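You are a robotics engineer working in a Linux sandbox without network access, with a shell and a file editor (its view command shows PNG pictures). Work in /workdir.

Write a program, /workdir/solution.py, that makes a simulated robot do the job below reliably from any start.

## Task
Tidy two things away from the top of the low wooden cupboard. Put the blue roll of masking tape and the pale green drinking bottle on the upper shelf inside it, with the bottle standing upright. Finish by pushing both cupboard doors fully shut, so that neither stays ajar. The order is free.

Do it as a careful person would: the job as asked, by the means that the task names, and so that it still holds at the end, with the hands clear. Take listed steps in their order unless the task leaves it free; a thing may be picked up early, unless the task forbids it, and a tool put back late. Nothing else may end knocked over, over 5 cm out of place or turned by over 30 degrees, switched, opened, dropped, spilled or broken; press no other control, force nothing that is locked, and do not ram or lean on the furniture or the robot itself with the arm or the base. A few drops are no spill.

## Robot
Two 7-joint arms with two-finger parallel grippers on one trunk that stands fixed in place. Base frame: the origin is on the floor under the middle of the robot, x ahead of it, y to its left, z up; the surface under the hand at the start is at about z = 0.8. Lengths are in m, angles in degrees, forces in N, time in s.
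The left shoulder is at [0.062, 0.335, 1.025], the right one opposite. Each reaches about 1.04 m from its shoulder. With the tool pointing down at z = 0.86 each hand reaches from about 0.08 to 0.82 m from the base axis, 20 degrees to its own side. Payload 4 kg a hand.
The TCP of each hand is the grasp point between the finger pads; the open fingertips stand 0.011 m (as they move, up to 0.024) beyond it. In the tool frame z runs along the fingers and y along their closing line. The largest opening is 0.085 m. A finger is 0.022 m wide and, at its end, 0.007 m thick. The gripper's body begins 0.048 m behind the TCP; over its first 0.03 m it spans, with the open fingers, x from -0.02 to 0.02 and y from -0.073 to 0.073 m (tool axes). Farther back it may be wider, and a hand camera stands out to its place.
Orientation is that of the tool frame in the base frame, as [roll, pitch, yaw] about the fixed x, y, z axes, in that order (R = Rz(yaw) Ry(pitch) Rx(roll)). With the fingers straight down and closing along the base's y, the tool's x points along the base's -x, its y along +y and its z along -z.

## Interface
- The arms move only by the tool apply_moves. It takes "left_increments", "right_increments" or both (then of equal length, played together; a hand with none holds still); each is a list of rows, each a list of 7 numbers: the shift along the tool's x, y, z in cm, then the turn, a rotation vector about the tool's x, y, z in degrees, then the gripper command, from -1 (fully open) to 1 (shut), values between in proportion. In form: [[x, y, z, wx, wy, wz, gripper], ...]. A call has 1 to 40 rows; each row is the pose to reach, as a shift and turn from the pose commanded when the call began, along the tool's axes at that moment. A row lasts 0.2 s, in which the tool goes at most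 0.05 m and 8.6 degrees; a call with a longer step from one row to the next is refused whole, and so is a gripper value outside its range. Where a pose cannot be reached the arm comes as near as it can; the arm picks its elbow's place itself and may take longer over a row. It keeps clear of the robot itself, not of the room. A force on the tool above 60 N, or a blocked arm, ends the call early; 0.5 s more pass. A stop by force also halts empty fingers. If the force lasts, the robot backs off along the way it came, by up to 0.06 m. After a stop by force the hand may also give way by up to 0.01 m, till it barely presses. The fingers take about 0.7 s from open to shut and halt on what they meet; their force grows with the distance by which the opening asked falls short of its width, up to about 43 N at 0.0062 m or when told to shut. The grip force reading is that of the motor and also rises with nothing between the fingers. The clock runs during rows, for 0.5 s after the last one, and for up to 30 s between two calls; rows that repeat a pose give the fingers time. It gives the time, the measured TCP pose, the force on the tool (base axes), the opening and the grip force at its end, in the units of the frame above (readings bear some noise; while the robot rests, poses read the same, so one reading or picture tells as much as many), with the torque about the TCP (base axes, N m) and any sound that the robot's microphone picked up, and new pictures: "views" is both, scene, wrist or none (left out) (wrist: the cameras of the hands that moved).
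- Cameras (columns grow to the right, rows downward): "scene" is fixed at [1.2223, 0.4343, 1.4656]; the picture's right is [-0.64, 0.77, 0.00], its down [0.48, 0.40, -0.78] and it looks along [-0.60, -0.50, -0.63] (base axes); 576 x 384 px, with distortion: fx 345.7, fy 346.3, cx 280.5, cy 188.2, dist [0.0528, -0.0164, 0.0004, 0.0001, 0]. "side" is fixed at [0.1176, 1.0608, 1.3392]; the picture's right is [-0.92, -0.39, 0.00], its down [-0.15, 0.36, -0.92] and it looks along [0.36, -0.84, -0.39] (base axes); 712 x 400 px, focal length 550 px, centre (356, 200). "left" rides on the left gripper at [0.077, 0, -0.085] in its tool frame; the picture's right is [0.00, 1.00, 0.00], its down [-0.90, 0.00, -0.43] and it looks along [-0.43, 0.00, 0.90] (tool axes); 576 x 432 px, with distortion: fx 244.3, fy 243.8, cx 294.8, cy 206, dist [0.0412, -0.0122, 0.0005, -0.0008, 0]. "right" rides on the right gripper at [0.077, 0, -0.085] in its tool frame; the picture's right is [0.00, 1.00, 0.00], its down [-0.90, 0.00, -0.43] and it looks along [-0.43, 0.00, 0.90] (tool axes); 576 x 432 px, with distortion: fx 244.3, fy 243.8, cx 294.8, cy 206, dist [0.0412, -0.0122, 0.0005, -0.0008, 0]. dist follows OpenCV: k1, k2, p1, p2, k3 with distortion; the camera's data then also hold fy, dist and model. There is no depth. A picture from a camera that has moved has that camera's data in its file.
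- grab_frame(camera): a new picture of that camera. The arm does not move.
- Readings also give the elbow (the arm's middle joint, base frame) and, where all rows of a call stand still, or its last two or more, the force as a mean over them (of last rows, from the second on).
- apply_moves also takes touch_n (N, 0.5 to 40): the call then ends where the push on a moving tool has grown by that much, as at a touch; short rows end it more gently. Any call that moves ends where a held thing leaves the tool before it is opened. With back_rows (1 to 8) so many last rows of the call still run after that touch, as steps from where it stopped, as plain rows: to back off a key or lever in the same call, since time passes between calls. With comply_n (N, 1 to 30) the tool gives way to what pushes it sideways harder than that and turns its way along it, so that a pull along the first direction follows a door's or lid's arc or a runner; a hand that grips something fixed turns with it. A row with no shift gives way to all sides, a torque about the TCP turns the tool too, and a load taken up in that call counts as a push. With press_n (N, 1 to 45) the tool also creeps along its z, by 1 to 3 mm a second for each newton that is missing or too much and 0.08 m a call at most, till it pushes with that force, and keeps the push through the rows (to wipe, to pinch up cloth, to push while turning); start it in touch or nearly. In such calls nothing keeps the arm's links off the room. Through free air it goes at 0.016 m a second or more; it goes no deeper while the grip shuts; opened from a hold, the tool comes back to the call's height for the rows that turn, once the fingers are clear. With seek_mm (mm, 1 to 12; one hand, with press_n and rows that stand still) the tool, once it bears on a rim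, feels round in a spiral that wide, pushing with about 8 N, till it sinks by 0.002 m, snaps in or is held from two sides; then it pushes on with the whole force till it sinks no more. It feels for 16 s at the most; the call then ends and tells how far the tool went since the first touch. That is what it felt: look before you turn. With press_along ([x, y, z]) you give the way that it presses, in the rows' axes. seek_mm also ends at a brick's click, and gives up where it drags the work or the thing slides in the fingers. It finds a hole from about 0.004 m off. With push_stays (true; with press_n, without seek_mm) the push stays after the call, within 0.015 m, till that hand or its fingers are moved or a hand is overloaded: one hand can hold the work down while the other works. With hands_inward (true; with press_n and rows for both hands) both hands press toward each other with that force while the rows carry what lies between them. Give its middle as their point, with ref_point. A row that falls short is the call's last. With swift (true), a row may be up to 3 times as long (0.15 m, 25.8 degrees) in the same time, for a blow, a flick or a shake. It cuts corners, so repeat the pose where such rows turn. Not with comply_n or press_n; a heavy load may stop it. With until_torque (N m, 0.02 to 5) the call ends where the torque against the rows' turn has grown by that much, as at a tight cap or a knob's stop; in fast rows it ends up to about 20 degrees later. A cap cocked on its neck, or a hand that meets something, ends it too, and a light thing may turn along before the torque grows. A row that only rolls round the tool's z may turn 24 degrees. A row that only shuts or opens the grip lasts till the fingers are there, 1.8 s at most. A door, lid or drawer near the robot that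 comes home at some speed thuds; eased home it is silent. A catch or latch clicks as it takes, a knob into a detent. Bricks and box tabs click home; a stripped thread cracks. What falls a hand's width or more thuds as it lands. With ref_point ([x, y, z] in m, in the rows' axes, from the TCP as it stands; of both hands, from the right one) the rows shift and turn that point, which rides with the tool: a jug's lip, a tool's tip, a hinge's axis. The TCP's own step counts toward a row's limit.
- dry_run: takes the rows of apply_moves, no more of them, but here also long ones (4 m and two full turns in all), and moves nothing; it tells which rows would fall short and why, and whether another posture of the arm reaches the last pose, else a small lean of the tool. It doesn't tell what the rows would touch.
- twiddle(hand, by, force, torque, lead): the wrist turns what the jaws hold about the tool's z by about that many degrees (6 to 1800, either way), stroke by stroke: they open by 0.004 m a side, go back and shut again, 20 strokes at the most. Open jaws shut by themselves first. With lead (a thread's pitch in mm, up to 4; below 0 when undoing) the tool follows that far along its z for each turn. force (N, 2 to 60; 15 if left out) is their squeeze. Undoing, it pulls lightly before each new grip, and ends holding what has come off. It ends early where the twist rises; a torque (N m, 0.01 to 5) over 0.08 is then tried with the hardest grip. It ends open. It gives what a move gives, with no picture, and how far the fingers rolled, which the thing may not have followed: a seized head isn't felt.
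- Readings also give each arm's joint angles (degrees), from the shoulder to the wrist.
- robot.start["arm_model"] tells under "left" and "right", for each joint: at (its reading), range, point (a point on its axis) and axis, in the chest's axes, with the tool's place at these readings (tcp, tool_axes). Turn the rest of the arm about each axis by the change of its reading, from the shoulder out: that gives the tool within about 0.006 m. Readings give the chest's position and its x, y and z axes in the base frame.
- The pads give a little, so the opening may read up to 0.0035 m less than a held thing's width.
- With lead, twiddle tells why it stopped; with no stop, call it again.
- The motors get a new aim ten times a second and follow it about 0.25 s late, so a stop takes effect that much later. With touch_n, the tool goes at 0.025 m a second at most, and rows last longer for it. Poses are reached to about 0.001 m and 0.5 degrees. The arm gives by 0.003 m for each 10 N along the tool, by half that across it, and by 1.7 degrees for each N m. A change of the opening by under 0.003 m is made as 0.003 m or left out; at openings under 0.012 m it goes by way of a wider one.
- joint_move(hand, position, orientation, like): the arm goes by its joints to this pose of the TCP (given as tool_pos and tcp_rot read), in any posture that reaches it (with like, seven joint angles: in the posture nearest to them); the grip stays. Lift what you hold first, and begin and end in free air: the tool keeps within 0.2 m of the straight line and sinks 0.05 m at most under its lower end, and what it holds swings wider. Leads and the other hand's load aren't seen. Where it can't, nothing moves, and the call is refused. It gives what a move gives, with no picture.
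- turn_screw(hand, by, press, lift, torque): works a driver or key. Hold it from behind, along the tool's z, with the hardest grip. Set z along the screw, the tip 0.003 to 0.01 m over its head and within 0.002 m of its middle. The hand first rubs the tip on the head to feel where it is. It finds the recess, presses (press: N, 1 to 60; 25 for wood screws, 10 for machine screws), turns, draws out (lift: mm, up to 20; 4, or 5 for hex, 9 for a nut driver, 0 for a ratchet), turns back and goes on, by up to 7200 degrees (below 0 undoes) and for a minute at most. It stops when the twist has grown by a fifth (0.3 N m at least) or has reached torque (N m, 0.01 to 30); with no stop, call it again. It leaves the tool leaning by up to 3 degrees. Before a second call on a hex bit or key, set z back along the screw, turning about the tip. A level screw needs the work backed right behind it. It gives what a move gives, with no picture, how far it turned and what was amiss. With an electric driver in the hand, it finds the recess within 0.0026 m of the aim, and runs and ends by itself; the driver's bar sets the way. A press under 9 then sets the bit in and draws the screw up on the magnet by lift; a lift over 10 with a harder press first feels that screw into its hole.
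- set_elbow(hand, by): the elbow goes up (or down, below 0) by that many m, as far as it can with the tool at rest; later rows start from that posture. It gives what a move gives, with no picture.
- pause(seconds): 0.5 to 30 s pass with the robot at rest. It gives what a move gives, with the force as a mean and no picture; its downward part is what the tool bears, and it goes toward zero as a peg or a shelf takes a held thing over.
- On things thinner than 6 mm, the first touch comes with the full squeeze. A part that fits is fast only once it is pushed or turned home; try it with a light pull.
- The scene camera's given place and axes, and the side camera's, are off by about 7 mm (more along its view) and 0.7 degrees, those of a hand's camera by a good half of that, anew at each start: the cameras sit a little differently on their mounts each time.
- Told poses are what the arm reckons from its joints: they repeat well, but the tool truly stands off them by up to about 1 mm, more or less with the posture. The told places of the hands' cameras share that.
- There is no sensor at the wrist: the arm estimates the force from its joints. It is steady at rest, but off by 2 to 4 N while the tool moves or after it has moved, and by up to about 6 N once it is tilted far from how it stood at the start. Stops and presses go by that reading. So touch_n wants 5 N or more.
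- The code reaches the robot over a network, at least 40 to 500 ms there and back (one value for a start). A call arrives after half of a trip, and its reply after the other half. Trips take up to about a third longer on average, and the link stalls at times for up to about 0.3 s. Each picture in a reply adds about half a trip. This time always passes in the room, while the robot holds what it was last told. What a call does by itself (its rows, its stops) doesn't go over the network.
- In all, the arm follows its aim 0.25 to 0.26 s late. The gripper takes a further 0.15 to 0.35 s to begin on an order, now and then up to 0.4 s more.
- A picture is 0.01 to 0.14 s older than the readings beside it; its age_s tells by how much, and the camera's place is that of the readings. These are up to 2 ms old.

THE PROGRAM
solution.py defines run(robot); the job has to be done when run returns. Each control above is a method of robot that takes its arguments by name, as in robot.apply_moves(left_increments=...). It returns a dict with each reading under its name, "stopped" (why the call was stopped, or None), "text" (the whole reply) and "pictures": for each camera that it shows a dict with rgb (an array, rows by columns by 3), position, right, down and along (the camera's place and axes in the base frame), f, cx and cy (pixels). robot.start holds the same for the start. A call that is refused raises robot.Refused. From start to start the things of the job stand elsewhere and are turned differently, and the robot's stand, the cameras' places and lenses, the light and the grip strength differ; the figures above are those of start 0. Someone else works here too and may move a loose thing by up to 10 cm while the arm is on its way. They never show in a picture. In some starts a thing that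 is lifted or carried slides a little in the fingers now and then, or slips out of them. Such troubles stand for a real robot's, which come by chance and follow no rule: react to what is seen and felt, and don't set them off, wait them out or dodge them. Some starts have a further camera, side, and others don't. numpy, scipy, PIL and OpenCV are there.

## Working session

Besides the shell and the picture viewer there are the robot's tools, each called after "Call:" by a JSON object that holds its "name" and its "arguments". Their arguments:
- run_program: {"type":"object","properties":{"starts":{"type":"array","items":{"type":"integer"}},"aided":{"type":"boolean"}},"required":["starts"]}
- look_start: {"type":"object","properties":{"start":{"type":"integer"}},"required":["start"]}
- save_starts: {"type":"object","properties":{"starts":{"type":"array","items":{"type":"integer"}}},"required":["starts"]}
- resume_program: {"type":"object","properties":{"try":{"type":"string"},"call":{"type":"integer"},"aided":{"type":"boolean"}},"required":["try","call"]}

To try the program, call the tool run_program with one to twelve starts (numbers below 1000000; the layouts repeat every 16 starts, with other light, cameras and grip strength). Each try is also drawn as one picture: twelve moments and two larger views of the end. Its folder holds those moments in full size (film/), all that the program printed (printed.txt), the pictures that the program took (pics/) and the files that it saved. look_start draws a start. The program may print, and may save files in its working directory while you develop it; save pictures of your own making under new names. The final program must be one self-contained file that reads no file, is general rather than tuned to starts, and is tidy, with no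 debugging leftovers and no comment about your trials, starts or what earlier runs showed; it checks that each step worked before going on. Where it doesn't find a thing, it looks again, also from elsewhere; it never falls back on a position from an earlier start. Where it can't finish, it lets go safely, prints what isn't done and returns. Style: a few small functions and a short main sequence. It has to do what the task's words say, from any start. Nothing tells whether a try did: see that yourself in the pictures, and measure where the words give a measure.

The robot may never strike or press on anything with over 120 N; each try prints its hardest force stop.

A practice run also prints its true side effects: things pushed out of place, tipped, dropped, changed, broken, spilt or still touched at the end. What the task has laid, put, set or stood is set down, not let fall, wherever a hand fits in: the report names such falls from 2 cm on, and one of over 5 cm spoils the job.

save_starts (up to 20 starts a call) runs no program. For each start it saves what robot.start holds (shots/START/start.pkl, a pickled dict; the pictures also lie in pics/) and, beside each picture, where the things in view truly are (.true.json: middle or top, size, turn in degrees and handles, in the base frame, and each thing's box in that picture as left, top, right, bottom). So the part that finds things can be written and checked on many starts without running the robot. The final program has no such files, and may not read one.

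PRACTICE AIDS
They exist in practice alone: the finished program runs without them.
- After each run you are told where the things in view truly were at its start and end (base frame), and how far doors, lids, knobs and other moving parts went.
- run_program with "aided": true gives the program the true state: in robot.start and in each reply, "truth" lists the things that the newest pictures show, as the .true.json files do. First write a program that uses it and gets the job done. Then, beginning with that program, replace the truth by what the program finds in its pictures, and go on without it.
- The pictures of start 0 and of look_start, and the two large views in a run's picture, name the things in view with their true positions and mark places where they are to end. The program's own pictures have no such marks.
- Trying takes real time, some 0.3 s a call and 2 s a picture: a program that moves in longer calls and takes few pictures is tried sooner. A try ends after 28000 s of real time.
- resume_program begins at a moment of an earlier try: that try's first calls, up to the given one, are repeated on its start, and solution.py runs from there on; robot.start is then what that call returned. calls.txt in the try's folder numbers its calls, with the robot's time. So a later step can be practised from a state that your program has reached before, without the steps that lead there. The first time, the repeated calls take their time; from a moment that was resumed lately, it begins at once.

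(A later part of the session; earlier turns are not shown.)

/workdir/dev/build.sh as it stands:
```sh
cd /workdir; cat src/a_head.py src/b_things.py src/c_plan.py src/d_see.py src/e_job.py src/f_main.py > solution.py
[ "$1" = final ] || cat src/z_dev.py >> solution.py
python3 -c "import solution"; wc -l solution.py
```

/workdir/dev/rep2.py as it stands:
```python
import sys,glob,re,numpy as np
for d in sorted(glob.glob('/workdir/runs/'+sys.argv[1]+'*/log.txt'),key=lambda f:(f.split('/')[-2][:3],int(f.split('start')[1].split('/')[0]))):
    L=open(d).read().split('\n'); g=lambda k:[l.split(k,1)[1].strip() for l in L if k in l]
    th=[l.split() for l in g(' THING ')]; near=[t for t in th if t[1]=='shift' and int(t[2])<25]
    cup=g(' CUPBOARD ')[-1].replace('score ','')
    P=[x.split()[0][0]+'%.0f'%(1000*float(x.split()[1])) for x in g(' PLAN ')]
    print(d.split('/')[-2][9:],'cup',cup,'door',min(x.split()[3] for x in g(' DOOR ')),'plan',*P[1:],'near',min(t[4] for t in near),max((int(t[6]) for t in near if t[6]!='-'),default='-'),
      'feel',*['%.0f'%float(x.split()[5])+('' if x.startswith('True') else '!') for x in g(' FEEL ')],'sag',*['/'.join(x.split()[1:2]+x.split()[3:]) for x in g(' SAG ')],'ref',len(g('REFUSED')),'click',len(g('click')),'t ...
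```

```bash
cd /workdir && python3 dev/rep2.py 026 | head -120
```

```text
200 cup 3 6 -5 -0.1 0.65 door 0.55 plan l35 l26 l22 r35 r-300 l21 l21 near 0.60 2 feel 166 168 42 42 sag 1/1/0 4/1/9 ref 0 click 2 thud 0 |
201 cup 3 -1 -6 -0.0 0.70 door 0.67 plan l35 l36 l18 r25 r-300 l20 l20 near 0.66 2 feel 160 166 43 45 sag 3/1/0 3/-1/1 ref 0 click 2 thud 0 |
202 cup 3 -1 -7 0.1 0.69 door 0.63 plan l35 l36 l35 l20 r32 r-300 l20 l20 near 0.67 2 feel 162 163 46 44 sag 3/1/0 4/-1/1 ref 0 click 2 thud 0 | the tape: stopped in row 4 (left hand): the
203 cup 3 1 1 0.3 0.58 door 0.57 plan l35 l27 l26 l17 r29 r-300 l18 l18 near 0.60 5 feel 162 164 38 36 sag 3/1/1 12/8/10 ref 0 click 2 thud 0 | the tape: the tape is no longer where it wa
204 cup 3 -5 -3 0.7 0.64 door 0.68 plan l35 l34 l34 l17 r33 r-300 l20 l19 near 0.60 3 feel 160 160 42 40 sag 1/1/0 4/-1/0 ref 0 click 2 thud 0 | the tape: the tape is no longer where it wa
205 cup 3 6 -2 -0.7 0.67 door 0.57 plan l-38 r23 r19 r36 r40 r0 l15 l15 near 0.69 3 feel 160 160 36 36 sag 2/0/0 2/-0/0 ref 0 click 2 thud 0 |
206 cup 3 -11 -7 0.8 0.66 door 0.45 plan l-163 r12 r15 r35 r39 r-3 l13 l13 near 0.67 4 feel 160 160 46 40 sag 0/-1/0 2/-0/1 ref 0 click 2 thud 0 |
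207 cup 3 2 -2 -0.9 0.67 door 0.54 plan l-36 r19 r19 r28 r40 r0 l15 l14 near 0.66 3 feel 162 160 35 37 sag 2/0/1 4/0/0 ref 0 click 2 thud 0 |
208 cup 3 2 -11 -0.2 0.63 door 0.51 plan l-45 r22 r26 r36 r39 r0 l14 l14 near 0.57 4 feel 165 166 48 46 sag 2/1/0 4/2/6 ref 0 click 2 thud 0 |
209 cup 3 11 -4 -0.8 0.66 door 0.57 plan l35 l31 l26 l21 r33 r-351 l20 l20 near 0.61 3 feel 161 160 38 42 sag -0/1/0 2/-0/1 ref 0 click 2 thud 0 | the tape: the tape is no longer where it wa
210 cup 3 4 -3 -0.3 0.64 door 0.57 plan l-159 r29 r35 r40 r0 l15 l14 near 0.65 3 feel 162 161 39 36 sag 2/-0/0 3/0/1 ref 0 click 2 thud 0 |
211 cup 3 -9 -3 0.5 0.67 door 0.52 plan l35 l36 l18 r26 r-300 l18 l19 near 0.63 3 feel 162 162 43 42 sag 5/2/0 1/1/3 ref 0 click 2 thud 0 |
```

```bash
cd /workdir && sh dev/build.sh final && wc -l solution.py && grep -n "truth\|dev\b\|open(" solution.py | head
```

```text
940 solution.py
940 solution.py
```

```bash
cd /workdir && sed -n 1,330p solution.py
```

```text
"""Put the bottle and the tape on the cupboard's upper shelf, then push both doors shut.

Poses are 4x4 matrices in the base frame; lengths are in m and angles in degrees, but postures in
radians. The cupboard's own frame has its origin on the floor midway between the hinges, x toward
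the left door, y out of the front and z up.
"""
from contextlib import suppress
from dataclasses import dataclass
from functools import partial
from itertools import product

import cv2
import numpy as np
from numpy.linalg import inv, norm
from scipy.ndimage import map_coordinates
from scipy.spatial.transform import Rotation

DOORS = {"right": -1, "left": 1}
WIDEST = 0.085

# The cupboard's measures, in its own frame.
HALF_WIDTH, FRONT, BACK, TOP, BOARD = 0.4, -0.019, -0.419, 0.8, 0.018
SHELF, SHELF_FRONT = 0.449, -0.035
DOOR_WIDTH, DOOR_FOOT = 0.397, 0.083


class Trouble(Exception):
    """A step did not work."""


# ---------------------------------------------------------------- geometry

def placed(position, rotation):
    pose = np.tile(np.eye(4), np.shape(position)[:-1] + (1, 1))
    pose[..., :3, :3], pose[..., :3, 3] = rotation.as_matrix(), position
    return pose


def frame(x=0.0, y=0.0, z=0.0, yaw=0.0, pitch=0.0):
    """A pose, or a stack of them where the arguments are arrays."""
    values = np.stack(np.broadcast_arrays(x, y, z, yaw, pitch), -1)
    return placed(values[..., :3], Rotation.from_euler("ZY", values[..., 3:], degrees=True))


def tool(x, y, z, yaw, pitch):
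    """The tool at a point, heading along yaw and pitch degrees below level, its camera on top."""
    return frame(x, y, z, yaw, pitch) @ np.array([[0, 0, 1, 0], [0, -1, 0, 0], [1, 0, 0, 0], [0, 0, 0, 1]])


def apply(pose, points):
    return np.asarray(points) @ np.swapaxes(pose[..., :3, :3], -1, -2) + pose[..., None, :3, 3]


def apart(a, b):
    return norm(a[:3, 3] - b[:3, 3])


def shift(a, b):
    """The level move that takes a's origin over b's."""
    return frame(*(b - a)[:2, 3])


def grid(*axes):
    return np.stack(np.meshgrid(*axes, indexing="ij"), -1).reshape(-1, len(axes))


def turn_between(a, b):
    """The rotation vector, in the outer frame, that takes a's axes to b's."""
    return Rotation.from_matrix(b[..., :3, :3] @ np.swapaxes(a[..., :3, :3], -1, -2)).as_rotvec()


def straight(a, b, step, turn):
    """Evenly spaced poses after a, up to b; a and b may be stacks of poses."""
    way, spin = b[..., :3, 3] - a[..., :3, 3], turn_between(a, b)
    count = int(max(norm(way, axis=-1).max() / step, np.degrees(norm(spin, axis=-1).max()) / turn)) + 1
    poses = np.repeat(a[None], count, 0)
    for pose, part in zip(poses, np.arange(1, count + 1) / count):
        pose[..., :3, 3] += part * way
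        pose[..., :3, :3] = Rotation.from_rotvec(part * spin).as_matrix() @ a[..., :3, :3]
    return poses


def box(pose, corner, opposite):
    """An obstacle between two corners in a frame: the map into its own axes, and its half sizes."""
    return inv(pose @ frame(*np.add(corner, opposite) / 2)), np.abs(np.subtract(corner, opposite)) / 2


def clearance(centres, radii, boxes):
    """For each set of spheres, the smallest gap to any of the boxes (below 0 where they overlap)."""
    points = np.concatenate([centres, np.ones_like(centres[..., :1])], -1).swapaxes(1, 2).astype(np.float32, "C")
    nearest = np.inf
    for into, half in boxes:
        beyond = np.abs(np.float32(into[..., :3, :]) @ points).swapaxes(0, 1).copy() - np.float32(half[:, None, None])
        outside = np.sqrt(np.square(np.maximum(beyond, 0)).sum(0))
        nearest = np.minimum(nearest, outside + np.minimum(beyond.max(0), 0))
    return (nearest - radii).min(1)


def door_frame(side, angle):
    """On the hinge: x runs along the door to its free edge, and -side * y out of its outer face."""
    return frame(side * (HALF_WIDTH - 0.0015), 0, 0, 90 + side * (90 - angle))


# ---------------------------------------------------------------- the things and the room

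@dataclass(frozen=True, eq=False)
class Thing:
    """A round thing. Its frame has its origin in the middle of its foot and z along its axis."""
    name: str
    outline: tuple      # (height, radius) from the foot up
    grip_width: float   # what lies between the shut fingers
    opening: float      # of the fingers round it
    grip_point: tuple   # the TCP: ahead of the axis, to its side, above the foot
    pitches: tuple      # range of the tool's slope
    stand_off: tuple    # where the hand comes from: back, up
    lifts: tuple        # range of its height while it is carried over the top
    depths: tuple       # range of its places on the shelf

    @property
    def radius(self):
        return max(radius for _, radius in self.outline)

    @property
    def height(self):
        return self.outline[-1][0]

    def box(self, pose):
        return box(pose, (-self.radius, -self.radius, 0), (self.radius, self.radius, self.height))

    def spheres(self):
        """Spheres (x, y, z, radius) that cover it."""
        if self.height > self.radius:
            return np.array([(0, 0, z, self.radius) for z in np.linspace(0.03, self.height - 0.03, 5)])
        ring = self.radius - self.height / 2
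        return np.array([(ring * np.cos(a), ring * np.sin(a), self.height / 2, 0.6 * self.height)
                         for a in np.radians(range(0, 360, 45))])


BOTTLE = Thing("bottle", ((0, 0.033), (0.004, 0.035), (0.155, 0.035), (0.176, 0.025), (0.201, 0.025)),
               0.07, WIDEST, (-0.004, 0, 0.127), (12, 24), (0.14, 0.03), (0.06, 0.1), (-0.27, -0.215))
TAPE = Thing("tape", ((0, 0.056), (0.025, 0.056)),
             0.02, 0.044, (-0.009, 0.045, 0.029), (45, 60), (0.05, 0.09), (0.045, 0.1), (-0.15, -0.11))
THINGS = (BOTTLE, TAPE)  # the one that goes deeper comes first


@dataclass
class Room:
    """What has been seen so far."""
    cupboard: np.ndarray
    doors: dict      # side: angle
    clutter: list    # boxes round what stays on the top and the shelf
    waiting: dict    # thing still on the top: its pose, or None while that isn't known

    def door_boxes(self, side, angle):
        hinge = self.cupboard @ door_frame(side, angle)
        return [box(hinge, (0, 0, 0), (DOOR_WIDTH, side * BOARD, TOP)),
                box(hinge, (0.345, 0, 0.58), (0.361, -side * 0.045, 0.755))]

    def boxes(self, but=None, loose=True):
        """All that the arm keeps off, but for one door; with loose, the waiting things may be anywhere on the top."""
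        layer = max([thing.height for thing in self.waiting if loose], default=0)
        corners = [((-3, -2, 0), (3, BACK - 0.005, 3)),  # the wall
                   ((0.54, -1, 0), (2, 0.1, 1.4)),       # the furniture beside
                   ((-0.5, 0.69, 0), (2, 2, 0.9)),       # the furniture opposite
                   ((-HALF_WIDTH, BACK, TOP - BOARD), (HALF_WIDTH, FRONT, TOP + layer)),
                   ((-HALF_WIDTH, BACK, 0), (HALF_WIDTH, SHELF_FRONT, SHELF))]
        corners += [((side * (HALF_WIDTH - BOARD), BACK, 0), (side * HALF_WIDTH, FRONT, TOP)) for side in (-1, 1)]
        boxes = [box(self.cupboard, *pair) for pair in corners] + self.clutter
        for side, angle in self.doors.items():
            boxes += self.door_boxes(side, angle) if side != but else []
        return boxes


# The robot's own platform, mast and two arm bases, and the space behind it that no camera looks at.
TRUNK = [box(np.eye(4), *pair) for pair in (
    ((-0.13, -0.46, 0), (0.15, 0.46, 0.745)), ((-0.12, -0.06, 0), (0, 0.06, 2)),
    ((0.01, 0.28, 0), (0.11, 0.38, 1.07)), ((0.01, -0.28, 0), (0.11, -0.38, 1.07)), ((-2, -2, 0), (-0.12, 2, 3)))]

# Until the room has been seen, the arms stay high up and close to the robot.
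UNSEEN = [box(np.eye(4), (0.2, -2, 0), (2, 2, TOP + BOTTLE.height))] + [
    box(frame(yaw=yaw), (0.64, -2, 0), (2, 2, 3)) for yaw in (-90, -45, 0, 90)]

# ---------------------------------------------------------------- the arms and their routes

AMPLE, GOOD_GAP, LEAST_GAP = 0.04, 0.024, 0.005  # gaps between the arm and the room


def fingertip(opening):
    """How far the fingers' ends stand beyond the TCP."""
    return 0.024 - 0.013 * (opening / WIDEST) ** 2


def hand_spheres(opening, fingers=True):
    """Spheres (x, y, z, radius) that cover the gripper and its cameras, in the tool's frame."""
    spheres = [(0, 0, z, 0.043) for z in (-0.11, -0.15, -0.19, -0.23)]
    spheres += [(0, 0, -0.07, 0.028), (0.082, 0, -0.092, 0.024), (-0.042, 0, -0.1, 0.026)]
    for side in (-1, 1):
        spheres += [(0.058, side * 0.025, -0.145, 0.027), (0, side * 0.048, -0.07, 0.027),
                    (0, side * (0.016 + 0.46 * opening), -0.045, 0.022)]
        if fingers:
            spheres += [(0, side * (opening / 2 + 0.003), fingertip(opening) - back, 0.012) for back in (0.01, 0.032)]
    return np.array(spheres)


def with_load(spheres, thing, in_hand):
    """The hand's spheres and those of a thing that it holds, for a stack of ways to hold it."""
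    own = thing.spheres()
    both = np.tile(np.vstack([spheres, own]), (len(in_hand), 1, 1))
    both[:, len(spheres):, :3] = apply(in_hand, own[:, :3])
    return both


class Arm:
    """One arm's kinematics, for many postures at once."""

    # Spheres on the links: from joint, to joint, share of the way, radius with some to spare.
    LINKS = ([(1, 3, part, 0.065) for part in (0.45, 0.62, 0.8)] + [(3, 3, 0, 0.08)]
             + [(3, 5, part, 0.058) for part in (0.2, 0.4, 0.6, 0.8)] + [(5, 5, 0, 0.065)])

    def __init__(self, start, hand):
        model = start["arm_model"][hand]
        chest = placed(start["chest position"], Rotation.from_matrix(np.transpose(start["chest axes"])))
        self.tcp = chest @ placed(model["tcp"], Rotation.from_matrix(np.transpose(model["tool_axes"])))
        self.points = apply(chest, model["point"])
        self.at, self.limits = np.radians(model["at"]), np.radians(model["range"]).T
        self.axes = np.array(model["axis"]) @ chest[:3, :3].T
        self.axes /= norm(self.axes, axis=1, keepdims=True)
        self.twists = np.zeros((7, 4, 4))
        self.twists[:, :3, :3] = np.cross(np.eye(3), self.axes[:, None])
        self.twists[:, :3, 3] = np.cross(self.points, self.axes)

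    def forward(self, q):
        """The tool's poses, and the joints' points and axes."""
        link, points, axes = np.eye(4)[None], [], []
        for point, axis, twist, angle in zip(self.points, self.axes, self.twists, (q - self.at).T[..., None, None]):
            link = link @ (np.eye(4) + np.sin(angle) * twist + (1 - np.cos(angle)) * (twist @ twist))
            points.append(link[:, :3, :3] @ point + link[:, :3, 3])
            axes.append(link[:, :3, :3] @ axis)
        return link @ self.tcp, np.stack(points, 1), np.stack(axes, 1)

    def toward(self, q, goals, damping=1e-4):
        """The least joint motion toward the goals, which is how the robot follows its rows."""
        pose, points, axes = self.forward(q)
        error = np.hstack([goals[:, :3, 3] - pose[:, :3, 3], turn_between(pose, goals)])
        jacobian = np.concatenate([np.cross(axes, pose[:, None, :3, 3] - points), axes], 2)
        gram = np.swapaxes(jacobian, 1, 2) @ jacobian + damping * np.eye(6)
        step = (jacobian @ np.linalg.solve(gram, error[..., None]))[..., 0]
        return step * np.minimum(1, 0.6 / (norm(step, axis=1, keepdims=True) + 1e-9))

    def reach(self, q, goals):
        """Postures at the goals, found from the seeds q; some may not get there."""
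        for _ in range(14):
            q = q + self.toward(q, goals, 1e-3)
            q = np.clip((q + np.pi) % (2 * np.pi) - np.pi, *self.limits)
        return q

    def spheres(self, q, on_tool):
        pose, points, _ = self.forward(q)
        links = np.stack([points[:, a] + part * (points[:, b] - points[:, a]) for a, b, part, _ in self.LINKS], 1)
        radii = on_tool[0, :, 3] if on_tool.ndim == 3 else on_tool[:, 3]
        return np.hstack([links, apply(pose, on_tool[..., :3])]), np.r_[[link[3] for link in self.LINKS], radii]

    def slack(self, q):
        """The joints' room to their ends, counted as a gap: 2 mm for each degree beyond 8."""
        return 0.002 * (np.degrees(np.minimum(q - self.limits[0], self.limits[1] - q).min(1)) - 8)

    def margins(self, q, legs):
        """The least gap on each leg, when the legs are played one after the other from the postures q."""
        margins = np.full((len(legs), len(q)), AMPLE)
        for least, leg in zip(margins, legs):
            for goals in straight(self.forward(q)[0], leg.goal, 0.045, 12):
                step = self.toward(q, goals)
                rest = self.toward(q + step, goals)
                q = q + step + rest
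                smooth = 0.2 * np.minimum(0.6 - norm(step, axis=1), 0.3 - 3 * norm(rest, axis=1))
                gap = clearance(*self.spheres(q, leg.on_tool), leg.boxes)
                least[:] = np.minimum.reduce([least, smooth, gap, self.slack(q)])
        return margins.T


@dataclass
class Leg:
    """A straight move of a stack of routes: where it ends, and what must not meet on the way."""
    goal: np.ndarray
    on_tool: np.ndarray
    boxes: list
    cost: float = 0


def evolve(genes, judge, spread, rounds, rng):
    """Breed rows of numbers toward a low cost; judge gives the rows that count, mended, and their costs."""
    for share in np.geomspace(1, 0.07, rounds):
        genes, costs = judge(genes)
        elite = genes[np.argsort(costs)[:30]]
        parents = rng.choice(elite, 200)
        genes = np.vstack([elite, parents + share * spread * rng.normal(size=parents.shape)])
    return genes[0]


def best_route(arm, now, choices, legs_of, rng):
    """A first posture and the free choices (name: range) that give a route wide gaps."""
    seeds = np.radians([[-90, 0, -60, 40, -150, -100, -150], [90, 70, 60, 120, 150, 100, 150]])
    low, high = np.hstack([seeds, np.transpose(list(choices.values()))])

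    def judge(genes):
        picks = np.clip(genes, low, high)[:, 7:]
        goals = legs_of(**dict(zip(choices, picks.T)))[0].goal
        q = arm.reach(genes[:, :7], goals)
        mirrored = q[:, 1] < 0.1  # such postures only repeat others, with two joints half a turn round
        miss = norm(arm.forward(q)[0] - goals, axis=(1, 2)) + mirrored
        q, picks, miss = (values[miss <= max(0.002, miss.min())] for values in (q, picks, miss))
        legs = legs_of(**dict(zip(choices, picks.T)))
        costs = norm(AMPLE - arm.margins(q, legs), 4, axis=1) + sum(leg.cost for leg in legs)
        return np.hstack([q, picks]), costs + miss + 0.001 * norm(q - now, axis=1)

    best = evolve(rng.uniform(low, high, (900, len(low))), judge, 0.15 * (high - low), 22, rng)
    return best[:7], dict(zip(choices, best[7:]))


def least_gap(arm, posture, route, legs_of):
    legs = legs_of(**{name: np.array([value]) for name, value in route.items()})
    return arm.margins(posture[None], legs).min()


def joint_path(arm, start, goal, on_tool, boxes, rng):
    """Three postures, the last of them the goal, that lead there from the start on a short and clear way."""

    def trace(vias):
        corners = np.broadcast_arrays(start, vias[:, :7], vias[:, 7:], goal)
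        paths = np.vstack([np.linspace(a, b, 9) for a, b in zip(corners, corners[1:])])
```

```bash
cd /workdir && sed -n 330,640p solution.py
```

```text
        paths = np.vstack([np.linspace(a, b, 9) for a, b in zip(corners, corners[1:])])
        gaps = np.array([clearance(*arm.spheres(q, on_tool), boxes) for q in paths])
        return gaps, norm(np.diff(paths, axis=0), axis=2).sum(0)

    def judge(vias):
        vias = np.clip(vias, *np.tile(arm.limits + [[0.1], [-0.1]], 2))
        gaps, length = trace(vias)
        return vias, norm(np.maximum(2 * AMPLE - gaps, 0), 4, axis=0) + 0.015 * length

    direct = np.linspace(start, goal, 4)[1:3].ravel()
    vias = evolve(direct + np.linspace(0, 0.9, 400)[:, None] * rng.normal(size=(400, 14)), judge, 0.3, 10, rng)
    gaps = trace(vias[None])[0][:, 0]
    if gaps.min() < min(LEAST_GAP, gaps[0] - 0.002, gaps[-1] - 0.002):
        raise Trouble("there is no clear way for the arm")
    return vias[:7], vias[7:], goal


CAMERA = frame(0.077, 0, -0.085, pitch=-25.5)  # in the tool's frame, looking along its own z
FROM_FRONT = dict(yaw=(-96, -76), pitch=(45, 47), distance=(0.7, 0.74))
FROM_LOW = dict(yaw=(-100, -76), pitch=(43, 46), distance=(0.58, 0.64))
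FROM_ABOVE = dict(yaw=(-120, -40), pitch=(55, 70), distance=(0.5, 0.6))


def view_legs(aim, boxes, own, yaw, pitch, distance):
    goal = aim @ tool(0, 0, 0, yaw, pitch) @ frame(z=-distance) @ inv(CAMERA)
    return [Leg(goal, hand_spheres(0), own + boxes)]


def grip_pose(thing, pitch, side):
    """The tool's pose in the frame of the thing that it holds."""
    ahead, aside, up = thing.grip_point
    return tool(ahead, np.sign(side) * aside, up, 0, pitch)


HOVER = 0.04  # how high a thing is carried over the shelf


def shelving_choices(thing):
    return dict(pitch=thing.pitches, side=(-1, 1), pick_yaw=(-180, 60), lift=thing.lifts,
                high_x=(-0.15, 0.2), high_y=(0.05, 0.16), high_yaw=(-150, -10),
                low_x=(-0.15, 0.2), low_y=(0.05, 0.16), low_yaw=(-150, -20),
                x=(-0.08, 0.08), y=thing.depths, yaw=(-150, -20))


def shelving_poses(room, thing, found, pitch, side, pick_yaw, lift,
                   high_x, high_y, high_yaw, low_x, low_y, low_yaw, x, y, yaw):
    """The tool's stations from where the thing was found to its place on the shelf, and that place."""
    grip, (back, up) = grip_pose(thing, pitch, side), thing.stand_off
    source, place = frame(*(inv(room.cupboard) @ found)[:3, 3], pick_yaw), frame(x, y, SHELF, yaw)
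    stations = dict(above=source @ frame(-back - 0.03, 0, up + 0.12), ready=source @ frame(-back, 0, up),
                    near=source @ frame(-0.5 * back, 0, 0.5 * up), grasp=source,
                    lifted=source @ frame(z=lift), high=frame(high_x, high_y, TOP + lift, high_yaw),
                    low=frame(low_x, low_y, SHELF + HOVER, low_yaw),
                    hover=place @ frame(z=HOVER), down=place, clear=place @ frame(-0.6 * back, 0, 0.6 * up))
    return {name: room.cupboard @ pose @ grip for name, pose in stations.items()}, room.cupboard @ place


def shelving_legs(room, thing, found, own, **choices):
    at, place = shelving_poses(room, thing, found, **choices)
    bare, opened = hand_spheres(thing.opening, fingers=False), hand_spheres(thing.opening)
    loaded = with_load(hand_spheres(thing.grip_width), thing, inv(at["down"]) @ place)
    others = own + room.boxes(loose=False)
    before, after = others + [thing.box(found)], others + [thing.box(place)]
    return [Leg(at["above"], opened, own + room.boxes()), Leg(at["ready"], opened, before),
            Leg(at["grasp"], bare, others), Leg(at["lifted"], bare, others, cost=0.3 * choices["lift"]),
            Leg(at["high"], loaded, others), Leg(at["low"], loaded, others), Leg(at["hover"], loaded, others),
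            Leg(at["down"], bare, others), Leg(at["down"], loaded, room.clutter),
            Leg(at["clear"], bare, others), Leg(at["low"], opened, after), Leg(at["high"], opened, others)]


PUSH_CHOICES = dict(radius=(0.22, 0.375), height=(0.7, 0.782), pitch=(10, 70),
                    first_yaw=(-140, 40), last_yaw=(-150, -30))
FINGERTIP = 0.019  # from the TCP to the middle of the shut fingers' ends


def push_pose(room, side, angle, gap, radius, height, pitch, first_yaw, last_yaw):
    """The shut fingertips this far off the outer face of a door that stands at this angle."""
    tip = (door_frame(side, angle) @ frame(radius, -side * (gap + 0.009), height))[..., :3, 3]
    yaw = last_yaw + (first_yaw - last_yaw) * angle / max(room.doors[side], 45)
    return room.cupboard @ tool(*tip.T, yaw, pitch) @ frame(z=-FINGERTIP)


def push_poses(room, side, **choices):
    """The tool's stations for shutting a door: three to get behind it, those on its arc, one to leave."""
    start = room.doors[side]
    behind = push_pose(room, side, start, 0.04, **choices)
    arc = {angle: push_pose(room, side, angle, 0, **choices) for angle in np.linspace(start, 0, int(start / 5) + 2)}
    return frame(z=0.1) @ behind @ frame(z=-0.04), behind, arc, push_pose(room, side, 0, 0.09, **choices)


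def push_legs(room, side, own, **choices):
    above, behind, arc, clear = push_poses(room, side, **choices)
    bare, shut = hand_spheres(0, fingers=False), hand_spheres(0)
    others = own + room.boxes(but=side)
    return ([Leg(goal, shut, own + room.boxes()) for goal in (above, behind)]
            + [Leg(goal, bare, others + room.door_boxes(side, angle)) for angle, goal in arc.items()]
            + [Leg(clear, bare, others + room.door_boxes(side, 0))])


# ---------------------------------------------------------------- seeing

# Hues, as weights on the logarithms of red, green and blue; their steps don't change with the light.
WOODEN, GREEN, BLUE, RED, DARK = (0.5, 0.5, -1), (-1, 2, -1), (-0.3, 0, 0.3), (1, -1, 0), (-0.1, -0.1, -0.1)
FULL_STEP = 0.15


class View:
    """A picture and its camera."""

    def __init__(self, picture, offset=0):
        self.logs = np.log(cv2.GaussianBlur(np.float32(picture["rgb"]), (0, 0), 0.8) + 8)
        self.eye = np.array(picture["position"]) + offset
        self.axes = np.array([picture["right"], picture["down"], picture["along"]])
        self.focal = np.array([picture["f"], picture.get("fy", picture["f"])])
        self.centre = np.array([picture["cx"], picture["cy"]])
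        self.dist = picture.get("dist", np.zeros(5))

    def pixels(self, points):
        x, y, z = self.axes @ (points - self.eye).T
        x, y = np.array([x, y]) / np.maximum(z, np.hypot(x, y) / 1.8)
        (k1, k2, p1, p2, k3), r2 = self.dist, x * x + y * y
        bulge = 1 + r2 * (k1 + r2 * (k2 + r2 * k3)) + 2 * (p1 * y + p2 * x)
        return np.column_stack([x * bulge + p2 * r2, y * bulge + p1 * r2]) * self.focal + self.centre

    def hue(self, weights, points):
        """The hue where the points show; nan for those that are hidden or outside the picture."""
        return map_coordinates(self.logs @ np.float32(weights), self.pixels(points).T[::-1], order=1, cval=np.nan)

    def hide_fingers(self, pose, opening):
        half, tip = opening / 2, fingertip(opening) + 0.001
        parts = (grid((-0.012, 0.012), (half - 0.001, half + 0.009), (tip, tip - 0.04)),
                 grid([0.012], (half, half + 0.015), (tip - 0.008, tip - 0.045)),
                 [(0.012, half, tip - 0.04), (0.012, half + 0.032, tip - 0.042),
                  (0.012, 0.063 + half / 2, -0.058), (0.012, half / 2, -0.058)],
                 grid([0.012], (0, 0.05), (-0.046, -0.06)))
        for part, side in product(parts, (-1, 1)):
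            corners = self.pixels(apply(pose, np.multiply(part, (1, side, 1))))
            cv2.fillConvexPoly(self.logs, cv2.convexHull(np.int32(corners.round())), (np.nan,) * 3)


class Solid:
    """A body of one hue, given by its edges: for each, its middle and the normals of its two faces."""

    def __init__(self, hue, *parts, leeway=0.0):
        self.hue, self.leeway = hue, leeway
        self.points, *normals = np.hstack(parts)
        self.normals = np.array(normals)

    def match(self, view, poses, reach):
        """For each pose, how well the outline lies on a step in hue, from -1 to 1."""
        eyes = apply(inv(poses), [view.eye])[:, 0]
        facing = eyes @ self.normals.swapaxes(1, 2) - (self.normals * self.points).sum(2)[:, None]
        which, edge = np.nonzero(facing[0] * facing[1] < 0)
        out = (np.abs(facing[::-1, which, edge, None]) * self.normals[:, edge]).sum(0)
        reach = np.maximum(max(reach, self.leeway), 2 * norm(eyes, axis=1) / view.focal[0])
        out *= (reach[which] / norm(out, axis=1))[:, None]
        ends = apply(poses[which], self.points[edge, None] + out[:, None] * [[-1], [1]])
        inner, outer = view.hue(self.hue, ends.reshape(-1, 3)).reshape(-1, 2).T
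        steps = np.tanh((inner - outer) / FULL_STEP)
        counts = np.bincount(which, np.where(np.isnan(steps), 0.3, 1), len(poses))
        return np.bincount(which, np.nan_to_num(steps), len(poses)) / np.maximum(counts, 1)


def edges(ring, outline):
    """The edges of a body whose cross section is a ring of points, scaled at each (height, scale)."""
    middle, levels = np.mean(ring, 0), [(outline[0][0], 0), *outline, (outline[-1][0], 0)]
    mesh = np.array([[(*(middle + (point - middle) * scale), z) for point in ring] for z, scale in levels])
    onward = np.roll(mesh, -1, 1)
    faces = np.cross(onward[1:] - mesh[:-1], mesh[1:] - onward[:-1])
    faces /= norm(faces, axis=2, keepdims=True)
    rims = [(mesh + onward)[1:-1] / 2, faces[:-1], faces[1:]]
    seams = [(mesh[:-1] + mesh[1:]) / 2, faces, np.roll(faces, 1, 1)]
    both = np.hstack([rims, seams]).reshape(3, -1, 3)
    return both[:, norm(both[1] - both[2], axis=1) > 0.01]


def box_edges(corner, opposite, spacing, layers=1):
    (x0, y0, z0), (x1, y1, z1) = np.sort([corner, opposite], 0)
    corners = np.array([(x0, y0), (x1, y0), (x1, y1), (x0, y1), (x0, y0)])
    ring = np.vstack([np.linspace(a, b, int(norm(b - a) / spacing) + 1, endpoint=False)
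                      for a, b in zip(corners, corners[1:])])
    return edges(ring, [(z, 1) for z in np.linspace(z0, z1, layers + 1)])


def round_edges(thing):
    heights, radii = np.transpose(thing.outline)
    levels, angles = np.union1d(heights, np.arange(0.02, thing.height - 0.05, 0.015)), np.radians(range(0, 360, 15))
    circle = np.column_stack([np.cos(angles), np.sin(angles)])
    return edges(circle, list(zip(levels, np.interp(levels, heights, radii))))


SOLIDS = {thing: Solid(hue, round_edges(thing), leeway=0.0025) for thing, hue in ((BOTTLE, GREEN), (TAPE, BLUE))}
DEGREES_PER_M = 150  # a turn that moves a far corner about as much as a shift does


def fit(views, solid, pose_of, ranges, step, finest=0.0004):
    """The values whose pose matches best, and that match; ranges hold (low, high, units per m)."""
    units = np.array(ranges)[:, 2]
    values = grid(*(np.arange(low, high + step * unit, step * unit) for low, high, unit in ranges))
    while True:
        scores = np.hstack([sum(solid.match(view, pose_of(*part.T), step) for view in views)
                            for part in np.array_split(values, len(values) // 2000 + 1)])
        best = values[np.argsort(-scores)[:20]]
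        if step < finest:
            return best[0], scores.max()
        step /= 2
        values = best[:, None] + step * units * grid(*[(-1, 0, 1)] * len(units))
        values = np.unique(values.reshape(-1, len(units)).round(6), axis=0)


def camera_error(picture, pose):
    """How far a hand's camera sits off its told place, in the tool's axes, as its open pads show."""
    tip = fingertip(WIDEST)
    pads = Solid(DARK, *(box_edges((-0.011, side * WIDEST / 2, tip - 0.0375),
                                   (0.011, side * (WIDEST / 2 + 0.0005), tip), 0.002, 10) for side in (-1, 1)))
    return fit([View(picture)], pads, lambda x, y, z: pose @ frame(-x, -y, -z),
               [(-0.018, 0.018, 1), (-0.012, 0.012, 1), (-0.024, 0.024, 1)], 0.002, 0.0002)


def find_cupboard(views):
    """The cupboard's rough pose, wherever it stands before the robot; its front is on the robot's side."""
    half = (FRONT - BACK) / 2
    top = Solid(WOODEN, box_edges((-HALF_WIDTH, -half, TOP - BOARD), (HALF_WIDTH, half, TOP), 0.09))
    (x, y, yaw), _ = fit(views, top, lambda x, y, yaw: frame(x, y, 0, yaw),
                         [(0.3, 1.1, 1), (-0.8, 0.8, 1), (0, 175, DEGREES_PER_M)], 0.04, 0.006)
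    poses = frame(x, y, 0, yaw + np.array([0, 180])) @ frame(y=half - FRONT)
    return poses[np.argmax(inv(poses)[:, 1, 3])]


def refine_cupboard(views, rough):
    top = Solid(WOODEN, box_edges((-HALF_WIDTH, BACK, TOP - BOARD), (HALF_WIDTH, FRONT, TOP), 0.015))
    (x, y, yaw), score = fit(views, top, lambda x, y, yaw: rough @ frame(x, y, 0, yaw),
                             [(-0.06, 0.06, 1), (-0.06, 0.06, 1), (-8, 8, DEGREES_PER_M)], 0.012)
    return rough @ frame(x, y, 0, yaw), score / len(views)


def door_angle(views, cupboard, side):
    """The angle at which an open door's outline shows best, and how well."""
    door = Solid(WOODEN, box_edges((0, 0, DOOR_FOOT), (DOOR_WIDTH, side * BOARD, TOP - 0.002), 0.01, 15))
    (angle,), score = fit(views, door, lambda angle: cupboard @ door_frame(side, angle),
                          [(0, 110, DEGREES_PER_M)], 0.008)
    return angle, score


def find_thing(view, thing, middle, across, deep):
    """Where the thing stands upright within so much of a middle, and how well it matches there."""
    (x, y), score = fit([view], SOLIDS[thing], lambda x, y: middle @ frame(x, y),
                        [(-across, across, 1), (-deep, deep, 1)], 0.01)
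    return middle @ frame(x, y), score


def sag(view, thing, pose):
    """How far a held thing hangs below the pose that it had in the fingers."""
    return fit([view], SOLIDS[thing], lambda down: frame(z=-down) @ pose, [(0, 0.06, 1)], 0.004)[0][0]


def find_clutter(view, cupboard, hue, excess, level, height, low, high):
    """Boxes, one for each 0.1 m of its width, round what stands out in hue from a surface between two corners."""
    xs, ys = (np.arange(a, b, 0.005) for a, b in zip(low, high))
    hues = view.hue(hue, apply(cupboard, grid(xs, ys, [level + 0.6 * height]))).reshape(len(xs), len(ys))
    marked = cv2.morphologyEx(np.uint8(hues > np.nanmedian(hues) + excess), cv2.MORPH_OPEN, np.ones((3, 3)))
    count, labels = cv2.connectedComponents(marked)
    patches = [low + 0.005 * np.argwhere(labels == label) for label in range(1, count)]
    strips = [patch[(patch[:, 0] - patch[0, 0]) // 0.1 == k] for patch in patches if len(patch) > 60 for k in range(8)]
    return [box(cupboard, (*strip.min(0), level), (*strip.max(0), level + height)) for strip in strips if len(strip)]

# ---------------------------------------------------------------- moving the robot

HOME = np.radians([0, -3, 0, 58, 0, 103, 165])  # the hand high before its shoulder, its camera looking ahead


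def rod(a, b, radius):
    """A box round the link from a to b."""
    x, y, z = b - a
    along = frame(*a, np.degrees(np.arctan2(y, x)), -np.degrees(np.arctan2(z, np.hypot(x, y))))
    return box(along, (-radius, -radius, -radius), (norm(b - a) + radius, radius, radius))


class Hand:
    """One of the robot's arms with its gripper and camera."""

    def __init__(self, job, name):
        self.job, self.robot, self.name = job, job.robot, name
        self.arm, self.asked = Arm(job.now, name), WIDEST
        self.camera_error, self.camera_match = camera_error(job.now["pictures"][name], self.pose)

    def reading(self, what):
        return self.job.now[f"{self.name}_{what}"]

    @property
    def pose(self):
        return placed(self.reading("tool_pos"), Rotation.from_euler("xyz", self.reading("tcp_rot"), degrees=True))

    @property
    def posture(self):
        return np.radians(self.reading("joint angles"))

    def boxes(self, posture):
        (pose,), (points,), _ = self.arm.forward(posture[None])
        return [rod(points[1], points[3], 0.06), rod(points[3], points[5], 0.06),
                box(pose, (-0.07, -0.075, -0.3), (0.11, 0.075, 0.02))]

    def look(self):
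        picture = self.robot.grab_frame(camera=self.name)["pictures"][self.name]
        if self.camera_match < 0.6 and self.asked == WIDEST:
            self.camera_error, self.camera_match = camera_error(picture, self.pose)
        view = View(picture, self.pose[:3, :3] @ self.camera_error)
        view.hide_fingers(self.pose, self.reading("opening"))
        return view

    def play(self, poses, **options):
```

```bash
cd /workdir && sed -n 640,945p solution.py
```

```text
    def play(self, poses, **options):
        """Pass through the poses, one to a row; tells why that was stopped, if it was."""
        for first in range(0, len(poses), 40):
            local = inv(self.pose) @ poses[first:first + 40]
            turns = Rotation.from_matrix(local[:, :3, :3]).as_rotvec(degrees=True)
            rows = np.column_stack([100 * local[:, :3, 3], turns, np.full(len(local), 1 - 2 * self.asked / WIDEST)])
            self.job.now = self.robot.apply_moves(**{f"{self.name}_increments": rows.tolist()}, **options)
            if self.job.now["stopped"]:
                return self.job.now["stopped"]
        return None

    def follow(self, poses, **options):
        stopped = self.play(poses, **options)
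        if stopped or apart(self.pose, poses[-1]) > 0.02:
            raise Trouble(stopped or f"the {self.name} arm fell short")

    def move(self, *goals, step=0.03, **options):
        """Go straight from goal to goal."""
        for goal in goals:
            self.follow(straight(self.pose, goal, step, 200 * step), **options)

    def feel(self, goal, force):
        """Creep toward the goal; tells whether something pushed back with this force."""
        return bool(self.play(straight(self.pose, goal, 0.002, 2), touch_n=force))

    def grip(self, opening):
        self.asked = opening
        self.play(np.array([self.pose] * 2))

    def joint_step(self, q, halvings=3):
        """One move by the joints, or two of half the size where the robot refuses it."""
        pose = self.arm.forward(q[None])[0][0]
        angles = Rotation.from_matrix(pose[:3, :3]).as_euler("xyz", degrees=True)
        try:
            self.job.now = self.robot.joint_move(hand=self.name, position=pose[:3, 3].tolist(),
                                                 orientation=angles.tolist(), like=np.degrees(q).tolist())
        except self.robot.Refused:
            if not halvings:
                raise
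            self.joint_step((self.posture + q) / 2, halvings - 1)
            self.joint_step(q, halvings - 1)
        if self.job.now["stopped"]:
            raise Trouble(self.job.now["stopped"])

    def swing(self, goal):
        """Take the empty hand to a posture, clear of the room and the other arm."""
        other = self.job.other(self)
        boxes = TRUNK + other.boxes(other.posture) + (self.job.room.boxes() if self.job.room else UNSEEN)
        for corner in joint_path(self.arm, self.posture, goal, hand_spheres(self.asked), boxes, self.job.rng):
            for q in np.linspace(self.posture, corner, int(np.abs(corner - self.posture).max() / 0.7) + 2)[1:]:
                self.joint_step(q)

    def go_home(self, roll=HOME[6]):
        goal = np.append(HOME[:6], np.copysign(roll, self.posture[6]))
        if norm(self.pose - self.arm.forward(goal[None])[0][0]) > 0.1:
            self.swing(goal)


class Job:
    """The robot, its latest readings and what is known of the room."""

    def __init__(self, robot):
        self.robot, self.now, self.room = robot, robot.start, None
        self.rng = np.random.default_rng(0)
        self.hands = [Hand(self, name) for name in ("left", "right")]  # the one last used comes first

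    def other(self, hand):
        return self.hands[hand is self.hands[0]]

    def plan(self, hand, choices, legs_of):
        """A route for this hand while the other is at home: its least gap, hand, posture, choices and legs."""
        legs_of = partial(legs_of, TRUNK + self.other(hand).boxes(HOME))
        posture, route = best_route(hand.arm, hand.posture, choices, legs_of, self.rng)
        return least_gap(hand.arm, posture, route, legs_of), hand, posture, route, legs_of

    def begin(self, opening, choices, legs_of):
        """Take whichever hand has a good route to the start of it; gives the hand and the choices made."""
        best = self.plan(self.hands[0], choices, legs_of)
        for hand in (self.hands[1], None):
            if best[0] < GOOD_GAP:
                best = max(best, self.plan(hand or best[1], choices, legs_of), key=lambda plan: plan[0])
        gap, hand, posture, route, legs_of = best
        if gap < LEAST_GAP:
            raise Trouble("neither arm has a clear route")
        self.hands = [hand, self.other(hand)]
        self.other(hand).go_home()
        hand.grip(opening)
        hand.swing(posture)
        if least_gap(hand.arm, hand.posture, route, legs_of) < gap / 2:
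            raise Trouble(f"the {hand.name} arm did not get to its posture")
        return hand, route

    def look_at(self, aim, choices):
        hand, _ = self.begin(0, choices, partial(view_legs, aim, self.room.boxes()))
        return hand.look()


# ---------------------------------------------------------------- the job

PLAIN, FAINT = 0.6, 0.35  # the match that a thing needs to be found anew, and where it is expected
TRIES = 6


def look_round(job):
    """Look with both hands from high up, turning them until the cupboard shows; gives its pose and the views."""
    for roll in np.radians([165, 130, 95]):
        for hand in job.hands:
            hand.grip(0)
            hand.go_home(roll)
        views = [hand.look() for hand in job.hands]
        scene = View(job.robot.grab_frame(camera="scene")["pictures"]["scene"])
        cupboard, match = refine_cupboard(views, find_cupboard([scene, *views]))
        if match > FAINT:
            return cupboard, views
    raise Trouble("the cupboard is not in sight")


def survey(job):
    """Find the cupboard, then its doors and what is on it and in it from the front."""
    cupboard, views = look_round(job)
    door_sweep = box(cupboard, (-0.6, 0, 0), (0.6, DOOR_WIDTH, TOP))
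    job.room = Room(cupboard, {}, [door_sweep], dict.fromkeys(THINGS))
    front = job.look_at(cupboard @ frame(0, -0.2, 0.62), FROM_FRONT)
    views = [front, *views]
    cupboard, match = refine_cupboard(views, cupboard)
    doors = {side: door_angle(views, cupboard, side) for side in DOORS.values()}
    if min(match, *(match for _, match in doors.values())) < FAINT:
        raise Trouble("the cupboard and its doors don't show well")
    clutter = (find_clutter(front, cupboard, RED, 0.3, TOP, 0.065, (-HALF_WIDTH, BACK), (HALF_WIDTH, FRONT))
               + find_clutter(front, cupboard, WOODEN, 0.2, SHELF, 0.08, (-0.37, -0.25), (0.37, SHELF_FRONT)))
    job.room = Room(cupboard, {side: angle for side, (angle, _) in doors.items()}, clutter,
                    {thing: standing_on(TOP, cupboard, views, thing) for thing in THINGS})


def standing_on(level, cupboard, views, thing):
    """Where the first view that shows the thing has it on the top or the shelf, or None."""
    middle = cupboard @ frame(0, (FRONT + BACK) / 2, level)
    finds = (find_thing(view, thing, middle, HALF_WIDTH, (FRONT - BACK) / 2) for view in views)
    return next((pose for pose, match in finds if match > PLAIN), None)


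def still_at(view, thing, expected, leeway):
    """Where the view shows the thing standing close to the expected pose, or None."""
    pose, match = find_thing(view, thing, expected, leeway + 0.03, leeway + 0.03)
    return pose if match > FAINT and apart(pose, expected) < leeway else None


def seek(job, thing):
    """Look for the thing on the top and the shelf from one viewpoint after the other; gives its pose."""
    cupboard = job.room.cupboard
    for level, aim, choices in ((TOP, (0, -0.2, 0.62), FROM_FRONT), (SHELF, (0, -0.08, SHELF), FROM_LOW),
                                (TOP, (-0.2, -0.2, TOP), FROM_ABOVE), (TOP, (0.2, -0.2, TOP), FROM_ABOVE)):
        pose = standing_on(level, cupboard, [job.look_at(cupboard @ frame(*aim), choices)], thing)
        if pose is not None:
            return pose
    raise Trouble(f"the {thing.name} is not in sight")


def close_in(room, hand, thing, found, route):
    """Bring the fingers round the thing, looking for it again at each station; gives the stations and its place."""
    for station, leeway in (("above", 0.025), ("ready", 0.008), ("near", 0.008), ("grasp", 0.012)):
        at, place = shelving_poses(room, thing, found, **route)
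        hand.move(at[station], **(dict(step=0.005, touch_n=15) if station == "grasp" else {}))
        found = still_at(hand.look(), thing, found, leeway)
        if found is None:
            raise Trouble(f"the {thing.name} is no longer where it was")
    return at, place


def carry_in(hand, thing, at, place, passed):
    """Lift the gripped thing and take it in over the shelf, noting the stations passed."""
    for station, step in (("lifted", 0.01), ("high", 0.01), ("low", 0.03), ("hover", 0.015)):
        if abs(hand.reading("opening") - thing.grip_width) > 0.006:
            raise Trouble(f"the {thing.name} is not between the fingers")
        if station == "hover" and sag(hand.look(), thing, hand.pose @ inv(at["down"]) @ place) > HOVER - 0.012:
            raise Trouble(f"the {thing.name} hangs too low to pass over the shelf")
        hand.move(at[station], step=step)
        passed.append(at[station])


def level_under(room, hand):
    """TOP or SHELF, whichever the hand is well over; None before the cupboard."""
    _, y, z, _ = (inv(room.cupboard) @ hand.pose)[:, 3]
    level, edge = (TOP, FRONT) if z > TOP else (SHELF, SHELF_FRONT)
    return level if y < edge - 0.04 else None


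def set_down(hand, thing):
    """Lower whatever is between the fingers until something bears it, and open them."""
    if hand.asked == 0 and hand.reading("opening") > 0.008 and not hand.feel(frame(z=-0.2) @ hand.pose, 7):
        raise Trouble(f"nothing was felt under the {thing.name}")
    hand.grip(thing.opening)


def back_out(room, hand, thing, passed, above):
    """Leave the thing on the top, going back by the stations passed if need be, and look for it from above."""
    if level_under(room, hand) is None:
        hand.move(*(frame(z=0.07 * (pose[2, 3] > TOP)) @ pose for pose in reversed(passed)))
    set_down(hand, thing)
    hand.move(frame(z=max(0, above[2, 3] - hand.pose[2, 3])) @ hand.pose, above, step=0.015)
    room.waiting[thing] = standing_on(TOP, room.cupboard, [hand.look()], thing)


def settle(hand, thing, at, place, regrips=2):
    """Set the thing down and draw back, taking it on if it is short of its place; gives where it stands, or None."""
    set_down(hand, thing)
    grasp = frame(z=(at["down"] - hand.pose)[2, 3]) @ hand.pose
    clear, foot = grasp @ inv(at["down"]) @ [at["clear"], place]
    hand.move(clear, step=0.015)
    pose = still_at(hand.look(), thing, shift(place, foot) @ place, 0.1)
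    if pose is None or apart(pose, place) < 0.04 or not regrips:
        return pose
    with suppress(Trouble):
        hand.move(shift(foot, pose) @ clear, shift(foot, pose) @ grasp, step=0.005, touch_n=15)
        hand.grip(0)
        hand.move(frame(z=HOVER) @ hand.pose, at["hover"], step=0.01)
    return settle(hand, thing, at, place, regrips - 1)


def transfer(job, thing, found):
    """Take the thing from the top to the shelf; gives where it is seen to stand there."""
    room = job.room
    hand, route = job.begin(thing.opening, shelving_choices(thing), partial(shelving_legs, room, thing, found))
    above, passed = hand.pose, []
    try:
        at, place = close_in(room, hand, thing, found, route)
        hand.grip(0)
        carry_in(hand, thing, at, place, passed)
    except Trouble:
        if level_under(room, hand) != SHELF:
            back_out(room, hand, thing, passed, above)
            raise
    pose = settle(hand, thing, at, place)
    hand.move(at["low"])
    if pose is None:
        pose = still_at(hand.look(), thing, place, 0.15)
    hand.move(at["high"])
    if pose is None:
        raise Trouble(f"the {thing.name} does not stand where it was set")
    return pose


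def shelve(job, thing):
    room = job.room
    pose, room.waiting[thing] = room.waiting[thing], None
    if pose is None:
        pose = seek(job, thing)
    if np.isclose(pose[2, 3], TOP):
        pose = transfer(job, thing, pose)
    del room.waiting[thing]
    room.clutter.append(thing.box(pose))


def push_home(job, hand, side, route):
    """Push a door along its arc, then on until it bears against the cupboard; tells whether it is shut."""
    at_angle = partial(push_pose, job.room, side, **route)
    _, behind, _, clear = push_poses(job.room, side, **route)
    arc = np.array([at_angle(angle, 0) for angle in np.linspace(job.room.doors[side] + 5, 6, 40)])
    hand.move(behind, arc[0], step=0.015)
    hand.follow(arc[1:])
    latched = "click" in job.now["text"]
    borne = hand.feel(at_angle(0, -0.035), 12)
    miss = apart(hand.pose, at_angle(0, 0))
    hand.move(clear)
    return borne and miss < (0.03 if latched else 0.02)


def shut(job, side):
    room = job.room
    hand, route = job.begin(0, PUSH_CHOICES, partial(push_legs, room, side))
    planned, (angle, match) = room.doors[side], door_angle([hand.look()], room.cupboard, side)
    if match > FAINT:
        room.doors[side] = angle
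    if abs(room.doors[side] - planned) > 8:
        raise Trouble("the door is no longer where it was")
    if not push_home(job, hand, side, route):
        raise Trouble("the door did not come home")
    room.doors[side] = 0


def succeeds(job, name, step):
    for _ in range(TRIES):
        try:
            step(job)
            return True
        except (Trouble, job.robot.Refused) as trouble:
            print(f"Trying to {name}: {trouble}")
    return False


def run(robot):
    job = Job(robot)
    steps = {"find the cupboard": survey,
             **{f"shelve the {thing.name}": partial(shelve, thing=thing) for thing in THINGS},
             **{f"shut the {name} door": partial(shut, side=side) for name, side in DOORS.items()},
             "draw the arm back": lambda job: job.hands[0].go_home()}
    for done, (name, step) in enumerate(steps.items()):
        if not succeeds(job, name, step):
            print("Not done:", ", ".join(list(steps)[done:]))
            return
    print("Done.")
```

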